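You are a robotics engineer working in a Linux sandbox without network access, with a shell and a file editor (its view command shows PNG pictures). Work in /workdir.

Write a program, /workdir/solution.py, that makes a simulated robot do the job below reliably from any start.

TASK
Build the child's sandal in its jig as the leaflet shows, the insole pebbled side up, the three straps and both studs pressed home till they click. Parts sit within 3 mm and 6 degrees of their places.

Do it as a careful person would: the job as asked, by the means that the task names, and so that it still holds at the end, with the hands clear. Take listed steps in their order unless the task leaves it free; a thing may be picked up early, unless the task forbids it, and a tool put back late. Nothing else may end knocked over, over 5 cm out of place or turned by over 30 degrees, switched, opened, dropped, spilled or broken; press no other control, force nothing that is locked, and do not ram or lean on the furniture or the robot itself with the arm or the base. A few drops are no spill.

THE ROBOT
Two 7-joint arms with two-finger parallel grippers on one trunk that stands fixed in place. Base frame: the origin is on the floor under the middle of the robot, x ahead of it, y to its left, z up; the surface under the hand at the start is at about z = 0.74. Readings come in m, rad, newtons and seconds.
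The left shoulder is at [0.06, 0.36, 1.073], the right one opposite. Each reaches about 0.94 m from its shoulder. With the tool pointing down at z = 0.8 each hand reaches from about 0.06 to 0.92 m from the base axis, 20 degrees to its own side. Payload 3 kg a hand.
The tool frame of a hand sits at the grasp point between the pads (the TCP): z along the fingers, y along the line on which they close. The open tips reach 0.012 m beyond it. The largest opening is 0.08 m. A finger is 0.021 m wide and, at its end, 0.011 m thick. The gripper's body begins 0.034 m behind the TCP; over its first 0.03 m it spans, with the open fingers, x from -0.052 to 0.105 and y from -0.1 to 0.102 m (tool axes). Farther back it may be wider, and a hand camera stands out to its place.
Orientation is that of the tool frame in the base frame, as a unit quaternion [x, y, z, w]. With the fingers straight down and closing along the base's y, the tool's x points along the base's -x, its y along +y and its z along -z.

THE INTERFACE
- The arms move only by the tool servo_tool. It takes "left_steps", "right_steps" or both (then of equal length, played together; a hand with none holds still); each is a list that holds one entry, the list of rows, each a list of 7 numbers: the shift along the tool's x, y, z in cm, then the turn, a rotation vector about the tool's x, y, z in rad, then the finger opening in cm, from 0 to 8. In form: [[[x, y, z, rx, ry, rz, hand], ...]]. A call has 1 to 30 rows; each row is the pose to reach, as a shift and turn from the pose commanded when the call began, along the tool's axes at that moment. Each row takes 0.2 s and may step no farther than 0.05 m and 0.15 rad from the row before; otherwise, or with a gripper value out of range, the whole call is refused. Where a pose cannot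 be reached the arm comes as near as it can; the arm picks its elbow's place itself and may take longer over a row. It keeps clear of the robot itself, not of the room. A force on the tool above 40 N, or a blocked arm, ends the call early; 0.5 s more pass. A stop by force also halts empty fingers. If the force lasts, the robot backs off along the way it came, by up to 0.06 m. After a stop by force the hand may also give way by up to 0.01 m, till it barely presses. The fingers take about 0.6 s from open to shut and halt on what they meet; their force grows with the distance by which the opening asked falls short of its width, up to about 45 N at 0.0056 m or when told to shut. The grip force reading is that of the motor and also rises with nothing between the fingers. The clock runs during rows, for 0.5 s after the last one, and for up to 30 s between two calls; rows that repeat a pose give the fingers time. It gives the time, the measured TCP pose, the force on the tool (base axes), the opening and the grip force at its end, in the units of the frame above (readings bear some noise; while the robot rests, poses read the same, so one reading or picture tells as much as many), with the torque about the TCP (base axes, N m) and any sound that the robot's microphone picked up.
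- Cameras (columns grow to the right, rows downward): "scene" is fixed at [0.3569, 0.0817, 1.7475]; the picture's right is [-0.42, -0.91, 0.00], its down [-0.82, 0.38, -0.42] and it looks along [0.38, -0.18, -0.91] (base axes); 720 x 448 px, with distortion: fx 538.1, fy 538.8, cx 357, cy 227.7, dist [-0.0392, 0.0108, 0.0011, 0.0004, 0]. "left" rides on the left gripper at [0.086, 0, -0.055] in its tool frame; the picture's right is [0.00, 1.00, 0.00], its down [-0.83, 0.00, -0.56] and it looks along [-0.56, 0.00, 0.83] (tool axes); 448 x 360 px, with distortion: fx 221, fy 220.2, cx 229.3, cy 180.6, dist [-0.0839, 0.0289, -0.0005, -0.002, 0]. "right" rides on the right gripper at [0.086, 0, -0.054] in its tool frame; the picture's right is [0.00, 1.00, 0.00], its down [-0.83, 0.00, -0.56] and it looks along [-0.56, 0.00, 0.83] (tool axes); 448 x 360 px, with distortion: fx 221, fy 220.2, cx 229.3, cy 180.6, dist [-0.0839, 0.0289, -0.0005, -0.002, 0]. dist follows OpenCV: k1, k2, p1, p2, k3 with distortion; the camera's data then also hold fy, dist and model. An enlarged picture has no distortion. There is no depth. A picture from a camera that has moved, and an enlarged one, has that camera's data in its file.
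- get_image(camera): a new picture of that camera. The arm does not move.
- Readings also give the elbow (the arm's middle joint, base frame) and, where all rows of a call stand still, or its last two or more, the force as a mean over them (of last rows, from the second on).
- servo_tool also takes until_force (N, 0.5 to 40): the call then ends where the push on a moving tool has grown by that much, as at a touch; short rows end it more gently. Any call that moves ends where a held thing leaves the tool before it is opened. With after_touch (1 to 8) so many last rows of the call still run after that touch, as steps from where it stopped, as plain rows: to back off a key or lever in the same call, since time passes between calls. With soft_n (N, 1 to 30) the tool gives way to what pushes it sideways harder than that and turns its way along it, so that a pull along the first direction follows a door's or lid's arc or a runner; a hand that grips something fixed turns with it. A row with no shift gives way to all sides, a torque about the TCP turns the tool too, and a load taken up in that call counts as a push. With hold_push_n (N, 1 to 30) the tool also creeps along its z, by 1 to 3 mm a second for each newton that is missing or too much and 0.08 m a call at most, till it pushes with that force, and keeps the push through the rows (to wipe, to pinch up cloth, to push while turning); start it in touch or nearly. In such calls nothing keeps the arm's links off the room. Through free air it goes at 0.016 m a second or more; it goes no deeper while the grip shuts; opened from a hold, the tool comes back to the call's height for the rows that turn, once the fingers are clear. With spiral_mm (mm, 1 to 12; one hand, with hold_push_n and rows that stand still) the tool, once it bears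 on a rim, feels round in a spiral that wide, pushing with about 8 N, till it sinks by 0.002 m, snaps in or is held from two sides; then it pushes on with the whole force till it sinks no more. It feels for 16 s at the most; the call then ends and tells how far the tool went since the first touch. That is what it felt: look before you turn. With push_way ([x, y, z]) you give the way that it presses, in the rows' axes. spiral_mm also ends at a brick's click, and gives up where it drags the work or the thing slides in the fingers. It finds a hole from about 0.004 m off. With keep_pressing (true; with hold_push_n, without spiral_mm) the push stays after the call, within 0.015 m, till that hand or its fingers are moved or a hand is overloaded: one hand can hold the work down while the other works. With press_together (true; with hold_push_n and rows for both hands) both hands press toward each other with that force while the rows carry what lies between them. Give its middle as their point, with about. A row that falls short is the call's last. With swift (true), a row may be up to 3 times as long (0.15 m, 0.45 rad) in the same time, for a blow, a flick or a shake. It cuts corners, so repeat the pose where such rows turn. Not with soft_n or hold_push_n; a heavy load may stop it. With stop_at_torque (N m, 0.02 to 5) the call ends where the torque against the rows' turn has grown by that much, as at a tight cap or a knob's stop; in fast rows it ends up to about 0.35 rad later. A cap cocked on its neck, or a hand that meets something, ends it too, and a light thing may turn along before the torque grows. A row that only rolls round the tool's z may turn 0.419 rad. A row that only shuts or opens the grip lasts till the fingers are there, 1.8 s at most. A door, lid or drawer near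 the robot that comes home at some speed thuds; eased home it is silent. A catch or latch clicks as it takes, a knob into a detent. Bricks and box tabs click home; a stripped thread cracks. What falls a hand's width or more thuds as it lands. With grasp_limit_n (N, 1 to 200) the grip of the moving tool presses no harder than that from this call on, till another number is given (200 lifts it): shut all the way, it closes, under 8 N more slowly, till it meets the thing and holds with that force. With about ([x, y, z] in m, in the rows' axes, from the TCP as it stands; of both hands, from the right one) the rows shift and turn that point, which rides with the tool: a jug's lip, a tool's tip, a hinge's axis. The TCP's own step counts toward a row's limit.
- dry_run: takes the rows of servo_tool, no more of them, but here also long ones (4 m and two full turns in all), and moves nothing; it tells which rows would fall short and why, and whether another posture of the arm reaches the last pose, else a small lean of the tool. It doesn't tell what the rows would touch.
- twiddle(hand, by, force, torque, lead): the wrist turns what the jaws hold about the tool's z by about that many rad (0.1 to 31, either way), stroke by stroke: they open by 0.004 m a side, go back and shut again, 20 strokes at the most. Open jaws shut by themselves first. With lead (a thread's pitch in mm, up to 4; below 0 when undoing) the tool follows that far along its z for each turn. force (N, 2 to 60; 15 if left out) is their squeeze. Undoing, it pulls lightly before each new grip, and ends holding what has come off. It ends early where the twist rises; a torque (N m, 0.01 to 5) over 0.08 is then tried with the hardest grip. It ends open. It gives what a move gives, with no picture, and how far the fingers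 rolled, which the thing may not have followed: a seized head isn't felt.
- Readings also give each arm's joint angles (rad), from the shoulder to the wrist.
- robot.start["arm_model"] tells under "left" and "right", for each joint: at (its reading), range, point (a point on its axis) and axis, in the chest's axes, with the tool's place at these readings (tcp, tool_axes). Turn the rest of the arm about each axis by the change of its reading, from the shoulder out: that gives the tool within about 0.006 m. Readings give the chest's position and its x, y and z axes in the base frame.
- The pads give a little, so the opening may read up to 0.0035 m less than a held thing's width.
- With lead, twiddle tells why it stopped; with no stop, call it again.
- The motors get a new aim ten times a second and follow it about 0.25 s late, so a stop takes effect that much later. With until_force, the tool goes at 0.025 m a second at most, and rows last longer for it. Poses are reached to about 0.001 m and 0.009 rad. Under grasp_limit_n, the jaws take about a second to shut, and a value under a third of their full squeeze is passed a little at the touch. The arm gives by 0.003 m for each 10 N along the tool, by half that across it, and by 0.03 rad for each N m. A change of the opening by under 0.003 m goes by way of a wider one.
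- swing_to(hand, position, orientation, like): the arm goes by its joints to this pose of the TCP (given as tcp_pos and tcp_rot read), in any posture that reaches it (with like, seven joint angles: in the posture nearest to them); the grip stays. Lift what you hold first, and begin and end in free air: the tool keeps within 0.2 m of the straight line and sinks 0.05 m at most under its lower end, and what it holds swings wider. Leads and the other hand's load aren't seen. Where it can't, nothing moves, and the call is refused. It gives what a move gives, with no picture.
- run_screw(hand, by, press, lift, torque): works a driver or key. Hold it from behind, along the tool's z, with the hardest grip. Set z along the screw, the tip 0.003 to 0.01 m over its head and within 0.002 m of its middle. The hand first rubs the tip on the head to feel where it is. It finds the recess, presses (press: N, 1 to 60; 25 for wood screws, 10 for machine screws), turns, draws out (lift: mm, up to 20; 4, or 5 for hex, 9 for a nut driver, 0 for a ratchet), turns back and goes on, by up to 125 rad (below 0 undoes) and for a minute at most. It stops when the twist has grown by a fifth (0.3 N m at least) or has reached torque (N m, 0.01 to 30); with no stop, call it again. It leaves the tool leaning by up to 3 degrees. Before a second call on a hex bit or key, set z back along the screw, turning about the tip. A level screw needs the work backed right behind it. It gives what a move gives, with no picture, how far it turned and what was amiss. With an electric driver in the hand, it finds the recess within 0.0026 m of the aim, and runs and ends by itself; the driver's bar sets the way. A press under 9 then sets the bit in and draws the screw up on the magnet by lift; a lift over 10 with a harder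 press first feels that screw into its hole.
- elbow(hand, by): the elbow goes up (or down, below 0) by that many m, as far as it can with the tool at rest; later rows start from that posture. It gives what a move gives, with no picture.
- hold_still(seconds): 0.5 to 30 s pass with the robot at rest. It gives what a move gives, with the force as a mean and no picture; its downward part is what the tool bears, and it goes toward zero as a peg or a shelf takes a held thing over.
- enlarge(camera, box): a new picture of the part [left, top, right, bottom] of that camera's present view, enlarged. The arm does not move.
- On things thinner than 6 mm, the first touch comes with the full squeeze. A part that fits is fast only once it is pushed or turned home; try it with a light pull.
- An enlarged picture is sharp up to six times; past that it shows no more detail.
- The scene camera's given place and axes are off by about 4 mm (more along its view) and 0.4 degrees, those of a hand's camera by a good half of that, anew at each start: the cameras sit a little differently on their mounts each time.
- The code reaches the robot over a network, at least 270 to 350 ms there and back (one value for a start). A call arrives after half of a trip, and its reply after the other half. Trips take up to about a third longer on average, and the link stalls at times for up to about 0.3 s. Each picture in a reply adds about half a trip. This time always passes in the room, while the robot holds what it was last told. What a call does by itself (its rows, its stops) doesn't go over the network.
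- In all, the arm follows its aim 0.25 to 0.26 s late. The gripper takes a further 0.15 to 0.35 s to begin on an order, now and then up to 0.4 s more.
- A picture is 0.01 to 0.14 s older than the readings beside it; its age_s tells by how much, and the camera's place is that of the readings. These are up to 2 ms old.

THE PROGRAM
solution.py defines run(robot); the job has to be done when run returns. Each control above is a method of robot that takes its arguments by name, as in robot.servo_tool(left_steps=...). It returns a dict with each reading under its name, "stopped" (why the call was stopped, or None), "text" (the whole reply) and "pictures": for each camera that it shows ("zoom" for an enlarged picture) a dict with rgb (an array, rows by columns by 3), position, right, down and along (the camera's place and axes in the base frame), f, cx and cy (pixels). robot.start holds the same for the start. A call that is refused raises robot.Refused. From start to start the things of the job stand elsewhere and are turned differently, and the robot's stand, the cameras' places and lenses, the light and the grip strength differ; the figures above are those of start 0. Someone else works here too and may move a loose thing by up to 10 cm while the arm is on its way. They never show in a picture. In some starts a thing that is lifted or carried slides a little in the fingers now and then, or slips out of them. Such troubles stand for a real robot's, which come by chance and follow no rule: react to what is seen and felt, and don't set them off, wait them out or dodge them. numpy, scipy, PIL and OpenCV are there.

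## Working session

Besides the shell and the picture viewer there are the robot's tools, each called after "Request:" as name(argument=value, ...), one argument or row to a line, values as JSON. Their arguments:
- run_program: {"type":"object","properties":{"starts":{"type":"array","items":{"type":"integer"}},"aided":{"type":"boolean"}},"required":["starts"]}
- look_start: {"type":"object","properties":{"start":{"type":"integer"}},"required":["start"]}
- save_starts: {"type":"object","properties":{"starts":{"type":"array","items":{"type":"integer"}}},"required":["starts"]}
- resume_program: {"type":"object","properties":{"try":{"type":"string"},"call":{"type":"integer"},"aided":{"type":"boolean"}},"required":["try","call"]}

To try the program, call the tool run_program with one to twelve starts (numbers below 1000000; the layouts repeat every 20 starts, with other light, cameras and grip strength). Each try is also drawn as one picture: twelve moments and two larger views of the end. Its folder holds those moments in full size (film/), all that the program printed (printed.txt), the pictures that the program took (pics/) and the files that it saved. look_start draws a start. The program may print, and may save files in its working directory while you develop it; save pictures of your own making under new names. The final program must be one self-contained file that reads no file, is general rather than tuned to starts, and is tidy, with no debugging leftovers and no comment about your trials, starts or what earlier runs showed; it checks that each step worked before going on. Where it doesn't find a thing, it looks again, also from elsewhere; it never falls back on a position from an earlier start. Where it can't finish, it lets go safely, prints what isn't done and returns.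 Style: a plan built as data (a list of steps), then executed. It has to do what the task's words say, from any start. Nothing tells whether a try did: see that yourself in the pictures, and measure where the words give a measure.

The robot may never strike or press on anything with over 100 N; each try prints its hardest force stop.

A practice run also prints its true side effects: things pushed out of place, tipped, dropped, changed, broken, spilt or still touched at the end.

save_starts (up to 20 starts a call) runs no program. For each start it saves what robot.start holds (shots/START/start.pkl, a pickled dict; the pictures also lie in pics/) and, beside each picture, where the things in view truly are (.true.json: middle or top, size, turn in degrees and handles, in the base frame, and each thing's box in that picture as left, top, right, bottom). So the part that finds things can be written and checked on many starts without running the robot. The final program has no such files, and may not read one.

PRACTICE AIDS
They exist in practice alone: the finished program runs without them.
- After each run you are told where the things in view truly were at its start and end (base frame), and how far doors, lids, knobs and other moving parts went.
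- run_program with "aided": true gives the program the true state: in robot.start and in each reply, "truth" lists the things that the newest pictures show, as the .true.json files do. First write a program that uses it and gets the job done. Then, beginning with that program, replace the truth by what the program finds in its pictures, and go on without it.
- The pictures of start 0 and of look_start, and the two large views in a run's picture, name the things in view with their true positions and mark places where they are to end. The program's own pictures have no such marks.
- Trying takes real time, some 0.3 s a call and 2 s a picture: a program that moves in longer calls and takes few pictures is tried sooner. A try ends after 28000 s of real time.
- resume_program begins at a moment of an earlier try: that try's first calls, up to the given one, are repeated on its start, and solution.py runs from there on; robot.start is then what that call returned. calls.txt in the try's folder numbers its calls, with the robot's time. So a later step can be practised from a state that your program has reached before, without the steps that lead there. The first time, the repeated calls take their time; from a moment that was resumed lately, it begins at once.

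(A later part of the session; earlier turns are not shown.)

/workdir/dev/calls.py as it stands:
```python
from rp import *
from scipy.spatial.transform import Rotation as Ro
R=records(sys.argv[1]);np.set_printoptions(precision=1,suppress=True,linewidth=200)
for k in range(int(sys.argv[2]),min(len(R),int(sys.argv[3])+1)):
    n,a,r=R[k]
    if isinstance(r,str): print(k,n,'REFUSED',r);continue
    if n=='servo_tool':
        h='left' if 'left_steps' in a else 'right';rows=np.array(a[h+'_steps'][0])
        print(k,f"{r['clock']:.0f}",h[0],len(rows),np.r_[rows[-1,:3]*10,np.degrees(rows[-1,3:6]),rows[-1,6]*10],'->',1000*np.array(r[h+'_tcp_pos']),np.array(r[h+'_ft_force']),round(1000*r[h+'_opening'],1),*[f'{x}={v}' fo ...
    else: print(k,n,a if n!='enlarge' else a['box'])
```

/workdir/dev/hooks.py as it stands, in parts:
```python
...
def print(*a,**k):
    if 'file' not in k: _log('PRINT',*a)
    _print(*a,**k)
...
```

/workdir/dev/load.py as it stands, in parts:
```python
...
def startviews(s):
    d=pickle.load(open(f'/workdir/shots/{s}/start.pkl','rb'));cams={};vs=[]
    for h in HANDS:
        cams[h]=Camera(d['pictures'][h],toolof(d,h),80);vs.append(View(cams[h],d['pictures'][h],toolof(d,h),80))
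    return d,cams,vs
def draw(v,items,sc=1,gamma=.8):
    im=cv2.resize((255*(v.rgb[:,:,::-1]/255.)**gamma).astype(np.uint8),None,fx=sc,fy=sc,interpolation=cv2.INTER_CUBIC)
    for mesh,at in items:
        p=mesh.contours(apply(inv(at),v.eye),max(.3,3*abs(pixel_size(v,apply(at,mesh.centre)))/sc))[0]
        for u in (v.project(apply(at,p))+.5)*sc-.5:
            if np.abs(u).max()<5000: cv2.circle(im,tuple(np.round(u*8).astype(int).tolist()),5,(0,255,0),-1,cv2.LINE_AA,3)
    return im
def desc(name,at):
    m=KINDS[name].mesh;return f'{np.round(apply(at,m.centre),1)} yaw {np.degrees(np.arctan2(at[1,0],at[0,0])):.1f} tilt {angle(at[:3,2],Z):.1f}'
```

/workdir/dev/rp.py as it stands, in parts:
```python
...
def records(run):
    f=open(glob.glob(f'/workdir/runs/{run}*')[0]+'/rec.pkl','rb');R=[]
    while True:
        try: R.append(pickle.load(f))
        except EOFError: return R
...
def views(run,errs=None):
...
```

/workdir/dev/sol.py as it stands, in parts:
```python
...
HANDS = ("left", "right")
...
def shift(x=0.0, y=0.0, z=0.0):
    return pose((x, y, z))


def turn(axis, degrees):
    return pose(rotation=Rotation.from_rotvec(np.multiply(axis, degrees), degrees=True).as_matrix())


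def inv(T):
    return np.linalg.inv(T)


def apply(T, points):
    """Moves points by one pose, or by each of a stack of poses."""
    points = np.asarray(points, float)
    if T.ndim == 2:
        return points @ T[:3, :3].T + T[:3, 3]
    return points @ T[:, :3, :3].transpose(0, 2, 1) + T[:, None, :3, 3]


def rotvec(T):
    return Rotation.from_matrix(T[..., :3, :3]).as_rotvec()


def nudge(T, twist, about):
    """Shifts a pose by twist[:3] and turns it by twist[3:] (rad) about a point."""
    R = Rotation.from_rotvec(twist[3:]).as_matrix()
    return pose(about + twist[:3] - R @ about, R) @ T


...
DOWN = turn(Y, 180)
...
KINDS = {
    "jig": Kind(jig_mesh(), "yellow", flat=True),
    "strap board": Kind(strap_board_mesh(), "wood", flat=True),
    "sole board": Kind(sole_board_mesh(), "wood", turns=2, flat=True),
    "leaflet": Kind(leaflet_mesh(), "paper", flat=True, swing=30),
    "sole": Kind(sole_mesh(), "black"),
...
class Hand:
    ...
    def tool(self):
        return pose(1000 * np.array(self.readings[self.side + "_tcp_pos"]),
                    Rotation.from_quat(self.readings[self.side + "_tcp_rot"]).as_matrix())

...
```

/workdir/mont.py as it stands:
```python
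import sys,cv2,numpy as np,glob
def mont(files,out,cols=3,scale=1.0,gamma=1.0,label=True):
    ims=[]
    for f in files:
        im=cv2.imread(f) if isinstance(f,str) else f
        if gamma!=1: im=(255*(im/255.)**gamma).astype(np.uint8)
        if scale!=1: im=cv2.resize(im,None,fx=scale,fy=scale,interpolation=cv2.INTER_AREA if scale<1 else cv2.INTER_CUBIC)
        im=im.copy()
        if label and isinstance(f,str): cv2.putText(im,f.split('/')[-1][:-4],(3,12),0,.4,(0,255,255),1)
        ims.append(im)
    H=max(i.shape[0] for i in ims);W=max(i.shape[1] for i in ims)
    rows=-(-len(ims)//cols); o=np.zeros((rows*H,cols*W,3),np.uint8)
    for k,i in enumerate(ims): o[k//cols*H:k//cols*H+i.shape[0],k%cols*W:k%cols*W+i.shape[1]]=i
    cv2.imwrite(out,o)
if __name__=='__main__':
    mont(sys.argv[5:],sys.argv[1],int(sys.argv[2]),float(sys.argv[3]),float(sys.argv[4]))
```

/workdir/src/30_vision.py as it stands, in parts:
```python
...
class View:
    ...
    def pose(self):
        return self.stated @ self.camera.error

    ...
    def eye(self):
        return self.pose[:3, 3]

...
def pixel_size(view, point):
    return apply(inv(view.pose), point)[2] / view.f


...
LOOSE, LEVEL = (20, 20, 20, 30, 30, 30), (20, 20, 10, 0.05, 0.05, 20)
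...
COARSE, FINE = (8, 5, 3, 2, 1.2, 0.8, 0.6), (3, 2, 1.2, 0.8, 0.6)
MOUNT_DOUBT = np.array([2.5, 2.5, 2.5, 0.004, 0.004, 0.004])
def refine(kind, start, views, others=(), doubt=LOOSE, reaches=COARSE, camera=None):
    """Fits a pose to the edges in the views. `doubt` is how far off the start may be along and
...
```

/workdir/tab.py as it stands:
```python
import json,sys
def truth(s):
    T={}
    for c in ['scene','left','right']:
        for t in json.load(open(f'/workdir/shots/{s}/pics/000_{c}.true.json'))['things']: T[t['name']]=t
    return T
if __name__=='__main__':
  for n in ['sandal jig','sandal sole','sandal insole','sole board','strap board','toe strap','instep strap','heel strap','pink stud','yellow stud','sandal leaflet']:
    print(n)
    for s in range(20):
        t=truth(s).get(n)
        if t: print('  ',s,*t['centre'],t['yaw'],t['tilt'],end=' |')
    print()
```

```bash
cd /workdir && cat runs/012*/dev.txt
```

```text
[4 4s] sight jig [('(664.5,13.3,751.4) y-0.3 t0.0', 0.64)] 1.54
[46 73s] jig (665.1,14.5,751.7) y-0.5 t0.1 leaflet (996.2,-4.0,872.5) y5.3 t0.0 [1.4,-2.4,1.1,-1.6,-2.1,0.8] [-0.3,2.2,3.9,-2.8,-2.3,6.3] 12.97
[63 109s] sight sole [('(702.6,178.6,767.4) y3.7 t0.6', 0.53)] 2.78
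[63 109s] sight insole [('(694.5,304.1,761.4) y4.2 t1.7', 0.68)] 1.49
[63 109s] sight cushion [('(716.2,-289.9,759.4) y-1.9 t3.6', 0.63)] 1.04
[63 109s] sight shank [('(638.9,-294.8,759.8) y-1.0 t11.7', 0.51), ('(638.7,-295.2,764.7) y-0.2 t29.2', 0.42)] 4.15
[63 109s] sight ring [('(559.6,-295.5,758.6) y-19.2 t13.0', 0.51), ('(558.9,-293.7,760.6) y1.6 t0.0', 0.45), ('(542.2,-143.5,758.9) y16.6 t0.0', 0.01)] 3.14
[63 109s] sight core [('(549.4,-234.2,760.6) y-29.0 t0.0', 0.52)] 0.54
[63 109s] sight toe strap [('(491.3,-247.4,762.3) y-3.4 t0.0', 0.72)] 1.31
[63 109s] sight instep strap [('(626.9,-388.1,770.8) y75.9 t1.3', 0.52)] 1.56
[63 109s] sight heel strap [('(584.4,-154.4,780.0) y-0.1 t1.7', 0.7)] 1.53
[63 109s] sight pink stud [('(706.8,-227.5,754.2) y-25.6 t0.0', 0.46), ('(706.8,-227.5,754.2) y-4.1 t0.0', 0.46), ('(1031.4,16.9,762.5) y-1.0 t0.0', 0.0)] 3.24
[63 109s] sight yellow stud [('(787.2,-362.9,745.6) y-9.3 t1.1', 0.55), ('(787.2,-362.2,746.0) y27.4 t0.0', 0.45)] 2.48
[67 142s] measure sole True (701.7,179.9,768.2) y4.1 t0.0 [0.8, 0.78] 1.80
[72 155s] measure shank True (639.7,-295.1,760.2) y-0.4 t0.0 [0.94, 0.84] 3.76
[76 164s] measure ring True (560.2,-295.0,760.3) y-25.2 t0.0 [0.87, 0.83] 1.52
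[80 171s] measure core True (549.8,-234.6,759.7) y-32.2 t0.0 [0.77, 0.74] 1.31
[84 180s] measure instep strap True (629.2,-388.2,770.3) y74.5 t0.0 [0.78, 0.65] 1.25
[88 187s] measure pink stud True (707.0,-227.8,755.4) y2.3 t0.0 [0.75, 0.71] 1.08
[92 193s] measure yellow stud True (788.0,-361.7,747.1) y-38.4 t0.0 [0.81, 0.78] 1.38
[92 193s] boards (664.9,-204.2,743.9) y-0.5 t0.1 (698.1,239.6,743.9) y3.8 t0.0 40.76
[97 206s] measure sole True (702.4,179.7,767.8) y4.0 t0.0 [0.67, 0.79] 1.95
[97 206s] home? sole False 
[97 206s] plan sole ('left', 'final', 'w58.3 lift 0.0 tilt 0/0') 0.15
[104 223s] picked sole 58.40
[107 227s] load sole shift [0.5,1.,-0.7] rot [0.1,-0.,0.1] 0.75 open 58.40
[109 232s] load sole shift [0.2,0.1,-0.2] rot [0.,0.,-0.] 0.75 open 58.40
[115 243s] felt 8 at [-0.2,0.6,5.6] [-1.3,0.6,1.4]
[115 243s] first 4.08 [-1.3,0.6,1.4]
[124 257s] measure sole True (664.9,14.7,762.1) y-0.1 t0.0 [0.77, 0.79] 1.75
[124 257s] home? sole True [0.,0.3,-0.7,-0.1,0.1,0.4]
[129 268s] measure cushion True (717.0,-289.9,759.7) y-0.4 t0.0 [0.88, 0.91] 1.28
[129 268s] home? cushion False 
[129 268s] plan cushion ('right', 'final', 'w30 lift 4.0 tilt 0/0') 0.24
[136 283s] picked cushion 28.90
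[139 287s] load cushion shift [-0.1,-0.,-0.4] rot [-0.4,-0.1,0.1] 0.87 open 28.90
[141 292s] load cushion shift [-0.1,-0.1,-0.2] rot [0.1,-0.1,-0.1] 0.89 open 28.90
[147 301s] first 5.66 [0.1,-0.2,2.2]
[156 314s] measure cushion True (711.2,14.1,763.6) y-0.5 t0.0 [0.95, 0.97] 1.47
[156 314s] home? cushion True [0.2,-0.3,0.6,-0.,-0.,-0.5]
[160 323s] measure shank True (639.7,-294.8,759.5) y-0.5 t0.0 [0.97, 0.88] 1.85
[160 323s] home? shank False 
[160 323s] plan shank ('right', 'final', 'w56 lift 4.0 tilt 0/0') 0.16
[167 342s] picked shank 54.60
[170 348s] load shank shift [-0.3,-0.,-0.1] rot [-0.3,-0.,-0.5] 0.84 open 54.60
[172 352s] load shank shift [-0.6,-0.1,-0.1] rot [-0.1,-0.8,0.3] 0.88 open 54.60
[174 357s] first 4.50 [-0.1,-0.5,2.]
[183 370s] measure shank True (649.7,18.9,763.4) y179.6 t0.0 [0.97, 0.99] 1.30
[183 370s] home? shank True [0.8,-0.6,0.4,0.,0.,179.7]
[187 378s] measure ring True (559.9,-294.7,760.0) y-24.8 t0.0 [0.84, 0.87] 1.63
[187 378s] home? ring False 
[187 378s] plan ring ('right', 'final', 'w31.1 lift 4.4 tilt 0/0') 0.33
[194 395s] picked ring 29.30
[197 400s] load ring shift [-0.1,-0.1,0.2] rot [-0.2,-0.2,0.] 0.81 open 29.30
[199 404s] load ring shift [-0.2,-0.3,-0.] rot [0.1,0.,0.] 0.82 open 29.30
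[201 409s] felt 8 at [-0.1,-0.1,4.5] [0.6,-0.2,-0.1]
[201 409s] first 8.85 [0.6,-0.2,-0.1]
[210 422s] measure ring True (594.7,16.0,764.0) y73.8 t0.0 [0.87, 0.89] 1.52
[210 422s] home? ring True [-1.,0.4,0.9,-0.,-0.,73.9]
[214 430s] measure core True (549.9,-234.8,759.9) y2.6 t0.0 [0.87, 0.89] 1.37
[214 430s] home? core False 
[214 430s] plan core ('right', 'final', 'w17 lift 4.0 tilt 0/0') 0.45
[221 446s] picked core 15.30
[224 450s] load core shift [-1.2,-0.2,-0.7] rot [2.1,-0.7,0.] 0.94 open 15.30
[226 454s] load core shift [-0.4,0.,-0.3] rot [0.2,-0.6,0.] 0.97 open 15.30
[230 461s] first 5.25 [-1.6,-0.6,3.5]
[239 474s] measure core True (594.6,15.7,766.1) y34.2 t18.5 [0.94, 0.93] 1.55
[239 474s] home? core False [-1.7,-0.,2.3,-6.3,17.8,-37.8]
[239 474s] plan core None 0.31
[239 474s] Traceback (most recent call last):
  File "solution.py", line 1473, in run
    try: _run(_Rec(robot,save))
         ~~~~^^^^^^^^^^^^^^^^^^
  File "solution.py", line 1407, in run
    builder.carry_out(step)
    ~~~~~~~~~~~~~~~~~^^^^^^
  File "solution.py", line 1380, in carry_out
    self.pick(step.part, carry)
    ~~~~~~~~~^^^^^^^^^^^^^^^^^^
  File "solution.py", line 1449, in new
    t=_tm.process_time();r=old(*a,**k)
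                           ~~~^^^^^^^^
  File "solution.py", line 1304, in pick
    bench, hand, kind = self.bench, carry.hand, KINDS[name]
                                    ^^^^^^^^^^
AttributeError: 'NoneType' object has no attribute 'hand'

[239 474s] END real 385.39 cpu 78.85
```

```bash
cd /workdir/dev && cat > c1.py <<'E'
from load import *
from rp import *
np.set_printoptions(precision=2,suppress=True,linewidth=200)
V,c=views('012')
jig=KINDS['jig'];J=shift(665,15,751.4)
E=lambda cam:np.r_[cam.error[:3,3],1000*rotvec(cam.error)]
P={'left':[.3,-2.1,.7,-1.7,1.7,.4],'right':[-.1,2.2,4.2,-2.8,-2.5,-2.8]}
for h in HANDS:
    vs=[v for k,v in V.items() if 4<k<=46 and v.camera is c[h]]
    c[h].error=np.eye(4)
    f=refine(jig,J,vs,(),LEVEL,COARSE+FINE[2:]*3,c[h]);print(h,desc('jig',f.pose),E(c[h]),np.array(f.grades))
    c[h].error=nudge(np.eye(4),np.r_[P[h][:3],np.array(P[h][3:])/1000],np.zeros(3))
    for v in vs:
        f=refine(jig,J,[v],(),(5,5,.01,.01,.01,.01),FINE*2);print('  ',f.pose[:2,3]-J[:2,3],np.array(f.grades),'eye',(v.eye-J[:3,3]).round(),'px',round(pixel_size(v,J[:3,3]),2))
mont([draw(v,[(jig.mesh,J)],1) for v in vs[:6]+vs[8:10]],'../pics/m.png',4,.9)
E
python3 c1.py
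```

```text
left [664.8  14.8 750.9] yaw -0.1 tilt 0.1 [ 1.45 -2.33  1.11 -1.47 -2.18  0.63] [0.81 0.77 0.69 0.62 0.68 0.77 0.85 0.75 0.7  0.76 0.72 0.79]
   [-0.22  0.03] [0.82] eye [-91.  51. 157.] px 0.44
   [-0.23  0.18] [0.78] eye [-91.  51. 158.] px 0.25
   [0.1 0.1] [0.7] eye [101. 175. 309.] px 0.28
   [-0.25  0.12] [0.65] eye [101. 175. 309.] px 0.31
   [-0.25  0.62] [0.74] eye [  6.  12. 188.] px 0.32
   [-0.04  0.55] [0.79] eye [  6.  12. 188.] px 0.33
   [-0.13  0.01] [0.81] eye [-110.   61.  141.] px 0.46
   [-0.29  0.15] [0.75] eye [-110.   61.  141.] px 0.24
   [0.27 0.25] [0.72] eye [-14. -25. 328.] px 0.3
   [-0.41  0.04] [0.76] eye [-14. -25. 328.] px 0.29
   [-0.05  0.67] [0.73] eye [  7.  12. 188.] px 0.32
   [-0.06  0.51] [0.8] eye [  7.  12. 188.] px 0.32
right [665.1  14.5 751.7] yaw -0.5 tilt 0.0 [-0.28  2.21  3.89 -2.72 -2.43  6.34] [0.84 0.7  0.64 0.66 0.74 0.72 0.86 0.73 0.75 0.75 0.8  0.73]
   [0.02 0.45] [0.83] eye [-86. -49. 157.] px 0.43
   [0.48 0.37] [0.75] eye [-86. -49. 157.] px 0.24
   [0.1 0.6] [0.72] eye [  98. -171.  307.] px 0.28
   [-0.1  0.3] [0.66] eye [  98. -171.  307.] px 0.31
   [-0.17  0.28] [0.79] eye [  9. -17. 184.] px 0.31
   [0.18 0.22] [0.74] eye [  9. -17. 184.] px 0.33
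   [-0.02  0.29] [0.86] eye [-104.  -60.  141.] px 0.45
   [0.65 0.19] [0.74] eye [-104.  -60.  141.] px 0.23
   [0.08 0.04] [0.74] eye [-15.  27. 324.] px 0.29
   [-0.33  0.06] [0.78] eye [-15.  27. 324.] px 0.29
   [0.   0.14] [0.78] eye [  9. -16. 184.] px 0.31
   [-0.03  0.18] [0.73] eye [  9. -16. 184.] px 0.32
```

View /workdir/pics/m.png

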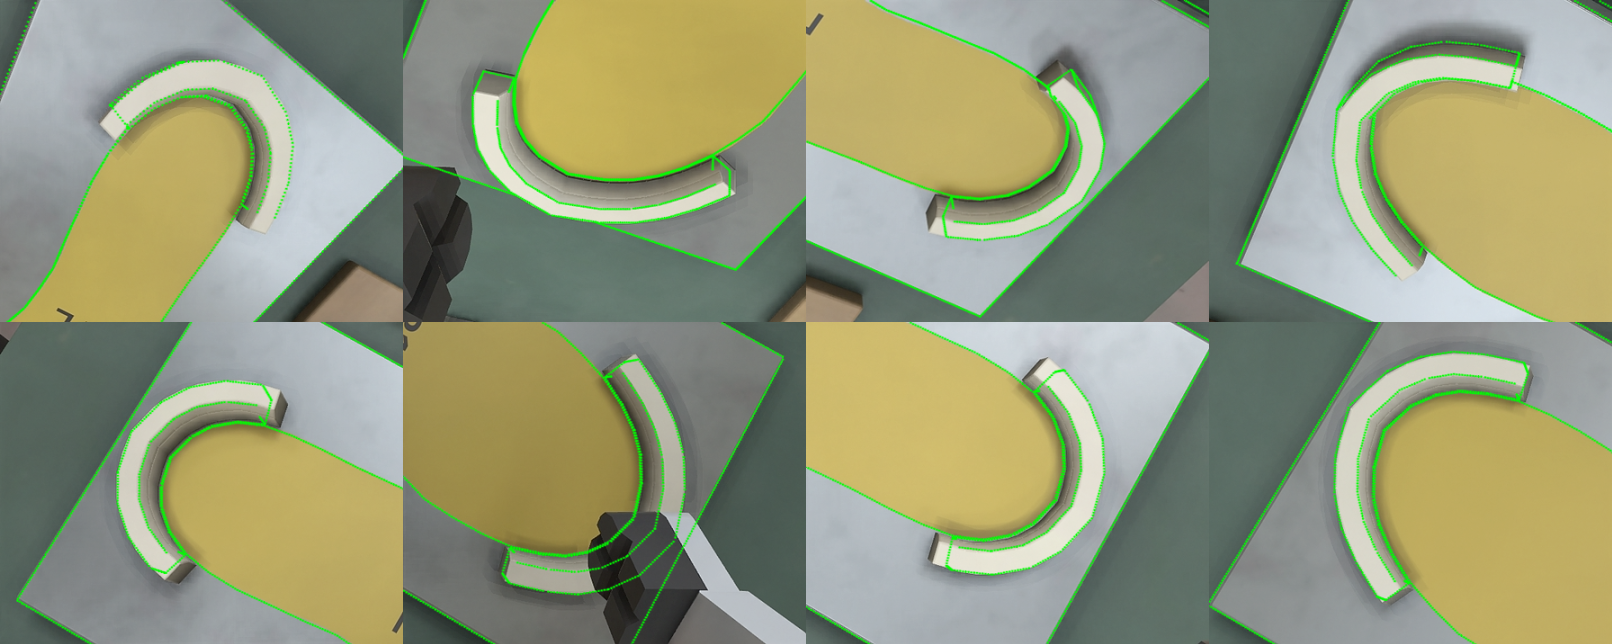

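```bash
cd /workdir/dev && python3 calls.py 012 108 118; python3 calls.py 012 198 204;  python3 calls.py 012 225 233; python3 - <<'E'
from rp import *
R=records('012')
for k in (115,201): print(R[k][2]['text']);print(R[k][2].keys())
E
cat > v1.py <<'E'
from load import *
from rp import *
V,c=views(sys.argv[1]);ks=list(map(int,sys.argv[2:]))
mont([draw(V[k],[]) for k in ks],'../pics/m.png',min(4,len(ks)),.9)
E
python3 v1.py 012 109 141 172 199 226 208 237 239
```

```text
108 232 l 12 [-0.3 -0.8 57.  -0.1  0.  -0.1  0. ] -> [646.9  18.4 784.2] [ 0.8  0.6 -1. ] 58.4 until_force=8 
109 enlarge [0, 0, 448, 360]
110 234 l 2 [-0.2 -0.1  5.2 -0.  -0.   0.   0. ] -> [647.2  18.  779. ] [ 0.2  0.  -0.8] 58.4 
111 235 l 1 [-0.2  0.1  0.  -0.   0.   0.   0. ] -> [647.2  18.  779.1] [-0.3  0.  -1.1] 58.4 
112 236 l 1 [-0.2  0.1  0.  -0.   0.   0.   0. ] -> [647.2  18.1 779.1] [-0.3 -0.2 -0.1] 58.4 
113 237 l 1 [-0.2  0.   0.  -0.   0.   0.   0. ] -> [648.1  19.  778.8] [ 0.1  0.9 -1.9] 58.4 
114 238 l 1 [ 0.3 -0.5 -0.  -0.   0.   0.   0. ] -> [647.9  17.3 779. ] [ 0.4  0.7 -1.4] 58.4 
115 243 l 24 [ 0.   0.  13.9 -0.   0.   0.   0. ] -> [647.9  18.4 770.5] [-1.3  0.6  1.4] 58.4 until_force=8 stopped in row 21 
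116 244 l 1 [-0.  -0.  -0.4 -0.   0.   0.   0. ] -> [647.8  18.3 771. ] [-0.7 -0.7 -0.6] 58.4 
117 246 l 2 [-0.   0.   0.  -0.   0.   0.  63.9] -> [648.2  17.7 771.1] [ 0.  -0.3  0.1] 63.4 
118 248 l 6 [ -0.1  -0.  -20.   -0.    0.    0.   63.9] -> [647.8  17.8 791.3] [0.3 0.7 0.2] 63.4 
198 404 r 11 [ 0.1  0.4 51.1  0.2  0.2 -0.   0. ] -> [595.1  14.9 792. ] [0.2 0.5 0. ] 29.3 until_force=8 
199 enlarge [116, 159, 342, 341]
200 406 r 2 [ 0.2  0.3  5.  -0.1 -0.  -0.   0. ] -> [594.9  14.7 786.6] [0.3 0.8 0.4] 29.3 
201 409 r 10 [-0.   0.   5.6  0.  -0.  -0.   0. ] -> [595.1  14.8 784.9] [ 0.6 -0.2 -0.1] 29.3 until_force=8 stopped in row 10 
202 410 r 1 [ 0.  0.  0.  0. -0. -0.  0.] -> [595.1  14.9 784.9] [-0.6 -0.7  0.4] 29.3 
203 412 r 2 [ 0.   0.   0.   0.  -0.  -0.  34.8] -> [595.9  15.5 784.8] [0.5 0.4 0.2] 35.1 
204 414 r 6 [  0.   -0.1 -20.    0.   -0.   -0.   34.8] -> [595.3  15.3 804.1] [-0.5 -0.2 -0.4] 35.1 
225 454 r 11 [ 0.9 -0.2 51.  -2.1  0.7 -0.   0. ] -> [594.9  15.4 790.4] [ 0.4  0.9 -1.4] 15.3 until_force=8 
226 enlarge [133, 176, 324, 330]
227 456 r 2 [ 0.2 -0.2  5.3 -0.2  0.6 -0.   0. ] -> [595.2  15.2 785.2] [ 0.   0.2 -0.2] 15.3 
228 457 r 1 [ 0.2  0.2  0.   0.  -0.  -0.   0. ] -> [595.1  15.2 785.5] [ 0.8 -0.3  0.7] 15.3 
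229 458 r 1 [ 0.2  0.1  0.   0.  -0.  -0.   0. ] -> [595.1  15.1 785.4] [-0.5 -0.2 -0.6] 15.3 
230 461 r 10 [-0.2 -0.2  6.   0.  -0.  -0.   0. ] -> [594.9  15.1 780.7] [-1.6 -0.6  3.5] 15.3 until_force=8 
231 462 r 1 [ 0.  0. -1.  0. -0. -0.  0.] -> [594.9  15.1 780.7] [0.5 0.5 0.7] 15.3 
232 464 r 2 [ 0.   0.   0.   0.  -0.  -0.  20.8] -> [594.9  14.9 780.8] [-0.8  0.7  0.4] 20.5 
233 466 r 6 [  0.5   0.8 -20.    0.   -0.   -0.   20.8] -> [594.7  15.  800.6] [ 0.3  0.1 -0.6] 20.5 
clock: 243.2
left_tcp_pos: [0.6479, 0.0184, 0.7705]
left_tcp_rot: [0.002, 1.0, -0.004, 0.004]
left_ft_force: [-1.3, 0.6, 1.4]
left_wrist_torque: [0.0, 0.21, 0.0]
left_opening: 0.0584
left_grasp_force: 40.2
left_joint angles: [0.51, 0.824, 0.019, 1.651, -0.019, 0.658, 0.532]
left_elbow: [0.3073, 0.2179, 1.2251]
right_tcp_pos: [0.4198, -0.4306, 0.9999]
right_tcp_rot: [-0.002, 1.0, -0.002, 0.001]
right_ft_force: [-0.5, -0.1, 0.6]
right_wrist_torque: [-0.01, 0.01, 0.01]
right_opening: 0.08
right_grasp_force: 0.1
right_joint angles: [-0.194, -0.464, 0.002, 2.74, -0.002, 0.864, -0.194]
right_elbow: [-0.0057, -0.347, 1.3916]
left joints allow a turn about the tool's z of: [4.712, -1.92]
chest position: [0.0, -0.0002, 1.073]
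chest axes: [[1.0, 0.0, 0.0], [0.0, 1.0, 0.0], [0.0, 0.0, 1.0]]
stopped in row 21 (left hand): the force on the tool changed by as much as was asked; the commanded pose now lies on the row's line, as far along as the tool got
dict_keys(['stopped', 'text', 'clock', 'left_tcp_pos', 'left_tcp_rot', 'left_ft_force', 'left_wrist_torque', 'left_opening', 'left_grasp_force', 'left_joint angles', 'left_elbow', 'right_tcp_pos', 'right_tcp_rot', 'right_ft_force', 'right_wrist_torque', 'right_opening', 'right_grasp_force', 'right_joint angles', 'right_elbow', "left joints allow a turn about the tool's z of", 'chest position', 'chest axes', 'stopped in row 21 (left hand)', 'truth', 'pictures'])
clock: 408.9
left_tcp_pos: [0.42, 0.43, 1.0003]
left_tcp_rot: [-0.001, 1.0, 0.0, 0.001]
left_ft_force: [-0.3, -0.8, 0.6]
left_wrist_torque: [0.02, -0.02, 0.04]
left_opening: 0.0802
left_grasp_force: 0.1
left_joint angles: [-0.188, -0.464, -0.003, 2.738, -0.002, 0.866, -0.188]
left_elbow: [-0.0065, 0.3474, 1.3925]
right_tcp_pos: [0.5951, 0.0148, 0.7849]
right_tcp_rot: [-0.706, 0.708, -0.002, 0.003]
right_ft_force: [0.6, -0.2, -0.1]
right_wrist_torque: [0.0, 0.01, 0.0]
right_opening: 0.0293
right_grasp_force: 39.4
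right_joint angles: [0.571, 0.73, 0.042, 1.785, -0.054, 0.621, -0.922]
right_elbow: [0.2872, -0.2115, 1.2565]
right joints allow a turn about the tool's z of: [3.491, -3.142]
chest position: [0.0, -0.0002, 1.073]
chest axes: [[1.0, 0.0, 0.0], [0.0, 1.0, 0.0], [0.0, 0.0, 1.0]]
stopped in row 10 (right hand): the force on the tool changed by as much as was asked; the commanded pose now lies on the row's line, as far along as the tool got
dict_keys(['stopped', 'text', 'clock', 'left_tcp_pos', 'left_tcp_rot', 'left_ft_force', 'left_wrist_torque', 'left_opening', 'left_grasp_force', 'left_joint angles', 'left_elbow', 'right_tcp_pos', 'right_tcp_rot', 'right_ft_force', 'right_wrist_torque', 'right_opening', 'right_grasp_force', 'right_joint angles', 'right_elbow', "right joints allow a turn about the tool's z of", 'chest position', 'chest axes', 'stopped in row 10 (right hand)', 'truth', 'pictures'])
```

View /workdir/pics/m.png

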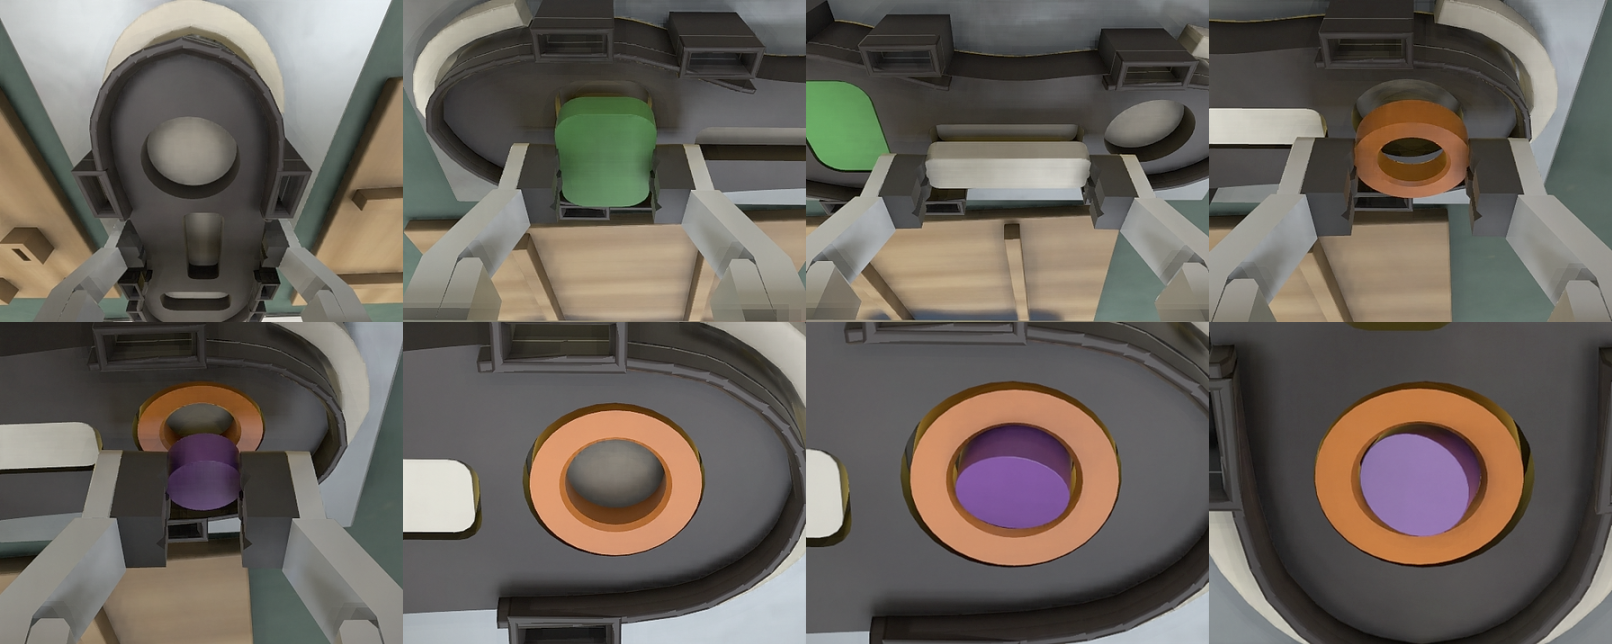

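```bash
cd /workdir/dev && python3 - <<'E'
from load import *
from rp import *
np.set_printoptions(precision=2,suppress=True,linewidth=200)
R=records('012')
print([l for l in R[117][2]['text'].split('\n') if not l.startswith(('right','left_j','left_e','chest'))]);print([k for k in R[117][2] if k not in R[115][2]])
import collections
print(collections.Counter(l[:60] for n,a,r in R[1:] if not isinstance(r,str) for l in r['text'].split('\n') if not l.startswith(('right','left','chest','clock')) and 'times' not in l).most_common(12))
F=np.array([np.r_[r['left_ft_force'],r['left_wrist_torque']] for n,a,r in R[130:] if not isinstance(r,str) and 'left_ft_force' in r]);print(F.mean(0),F.std(0)*[1,1,1,100,100,100])
V,c=views('012',[np.array([.3,-2.1,.7,-1.7,1.7,.4]),np.array([-.1,2.2,4.2,-2.8,-2.5,-2.8])])
S=shift(664.9,14.7,751.4)
for k,n in ((141,'cushion'),(172,'shank'),(199,'ring'),(226,'core'),(208,None),(210,None),(237,None),(239,None),(154,None),(156,None),(181,None),(183,None)):
    v=V[k];o=[]
    if n:
        at=v.tool@DOWN@shift(z=-16.4);at=max((refine(KINDS[n],at@turn(Z,a),[v],(),(1,1,1,3,3,3)) for a in (0,90)),key=lambda f:f.grade).pose;o=[(KINDS[n].mesh,at)]
        print(n,apply(inv(v.tool)@at,KINDS[n].mesh.centre),end=' ')
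    f=refine(KINDS['sole'],S,[v],o,(1,1,.01,.01,.01,.1),FINE[1:]);print(k,f.pose[:3,3],np.degrees(rotvec(f.pose)),f.grades)
E
```

```text
['clock: 246.0', 'left_tcp_pos: [0.6482, 0.0177, 0.7711]', 'left_tcp_rot: [0.002, 1.0, 0.0, 0.0]', 'left_ft_force: [0.0, -0.3, 0.1]', 'left_mean force: [-0.57, 0.41, -0.11]', 'left_wrist_torque: [0.01, -0.01, -0.01]', 'left_opening: 0.0634', 'left_grasp_force: 0.1', "left joints allow a turn about the tool's z of: [4.712, -1.92]"]
['left_mean force', 'right_mean force']
[('stopped in row 21 (left hand): the force on the tool changed', 1), ('stopped in row 10 (right hand): the force on the tool change', 1)]
[ 0.    0.03 -0.05  0.   -0.    0.  ] [0.49 0.5  0.55 2.09 2.07 2.02]
cushion [-0.38  0.3  11.6 ] 141 [665.52  15.97 751.4 ] [ 0.   -0.   -0.14] [0.6158621291393572]
shank [ 0.16 -0.53 11.21] 172 [664.74  15.96 751.4 ] [ 0.    0.   -0.01] [0.5459708974265752]
ring [-0.99  0.14 13.19] 199 [665.63  16.41 751.4 ] [0.   0.   0.07] [0.4814199699429935]
core [-1.82  0.3  11.72] 226 [664.06  15.73 751.4 ] [ 0.    0.   -0.03] [0.39876630014287573]
208 [664.18  15.53 751.4 ] [ 0.    0.   -0.08] [0.5787016060621613]
210 [663.42  14.98 751.4 ] [-0.    0.   -0.08] [0.506738828027609]
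237 [664.21  15.79 751.4 ] [ 0.    0.   -0.02] [None]
239 [663.61  15.16 751.4 ] [-0.    0.   -0.04] [None]
154 [664.94  15.72 751.4 ] [ 0.   -0.   -0.04] [0.5769553717584887]
156 [664.51  15.26 751.4 ] [ 0.   -0.   -0.01] [0.7004964303101447]
181 [665.19  15.96 751.4 ] [ 0.    0.   -0.01] [0.6992639883052143]
183 [664.65  15.43 751.4 ] [ 0.    0.   -0.03] [0.7252838110743537]
```

```bash
cd /workdir/dev && cat > c4.py <<'E'
from load import *
np.set_printoptions(precision=2,suppress=True,linewidth=200)
d,c,_=startviews(2);M=c['right'].stated_mount
def cov(design,pts=(-88,88)):
    N=np.diag(np.r_[1e-4*np.ones(4),MOUNT_DOUBT**-2.])
    for x,y,dist,pitch,az in design:
        T=shift(x,y,0)@turn(Z,az)@DOWN@turn(Y,pitch)@pose(apply(turn(Y,-33),-dist*Z)-M[:3,3])@M
        for p in pts:
            p=np.array([p,0,0.]);l=apply(inv(T),p)
            if abs(l[0]/l[2])>.95 or not -.75<l[1]/l[2]<.6: continue
            for n in np.eye(2):
                s=np.r_[n,-n@l[:2]/l[2]];w=s@T[:3,:3].T;J=np.r_[w,np.cross(p,w)[2],-s,-np.cross(l,s)];N+=np.outer(J,J)/.15**2
    return np.sqrt(np.diag(np.linalg.inv(N)))*[1,1,1,1000,1,1,1,1000,1000,1000]
print('old',cov([(0,0,190,0,30),(0,0,370,0,120),(0,0,190,38,-60),(0,0,190,-8,30),(0,0,330,38,120),(0,0,190,38,-60)]))
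print('new',cov([(-60,0,190,0,30),(60,0,370,0,120),(60,0,190,38,-60),(60,0,190,-8,30),(0,0,330,38,120),(-60,0,190,38,-60)]))
print('new2',cov([(-90,0,220,0,30),(0,90,370,0,120),(90,0,220,38,-60),(0,-70,190,-8,30),(-120,0,330,38,120),(0,60,190,38,-60)]))
print('5',cov([(-90,0,220,0,30),(0,90,370,0,120),(90,0,220,38,-60),(0,-70,190,-8,-150),(-120,0,330,38,120)]))
print('4',cov([(-90,0,220,0,30),(0,90,370,0,120),(90,0,220,38,-60),(0,-70,190,-8,-150)]))
print('4b',cov([(-70,0,200,0,90),(70,0,200,0,-90),(120,0,370,0,0),(0,0,190,38,0)]))
print('6b',cov([(-70,0,200,0,90),(70,0,200,0,-90),(120,0,370,0,0),(0,0,190,38,0),(-120,0,370,0,180),(0,0,190,38,90)]))
E
python3 c4.py
```

```text
old [0.06 0.11 0.16 2.86 0.31 0.22 0.21 0.82 1.13 2.84]
new [0.06 0.09 0.16 0.96 0.26 0.21 0.21 0.76 0.86 0.88]
new2 [0.06 0.08 0.23 1.01 0.28 0.22 0.26 0.7  0.96 0.88]
5 [0.06 0.06 0.2  1.04 0.2  0.32 0.2  0.89 0.72 0.89]
4 [0.08 0.07 0.25 1.17 0.24 0.37 0.24 1.07 0.89 0.96]
4b [0.08 0.07 0.28 2.53 0.36 0.34 0.34 1.44 1.73 2.13]
6b [0.05 0.05 0.23 1.87 0.31 0.24 0.27 1.04 1.42 1.55]
```

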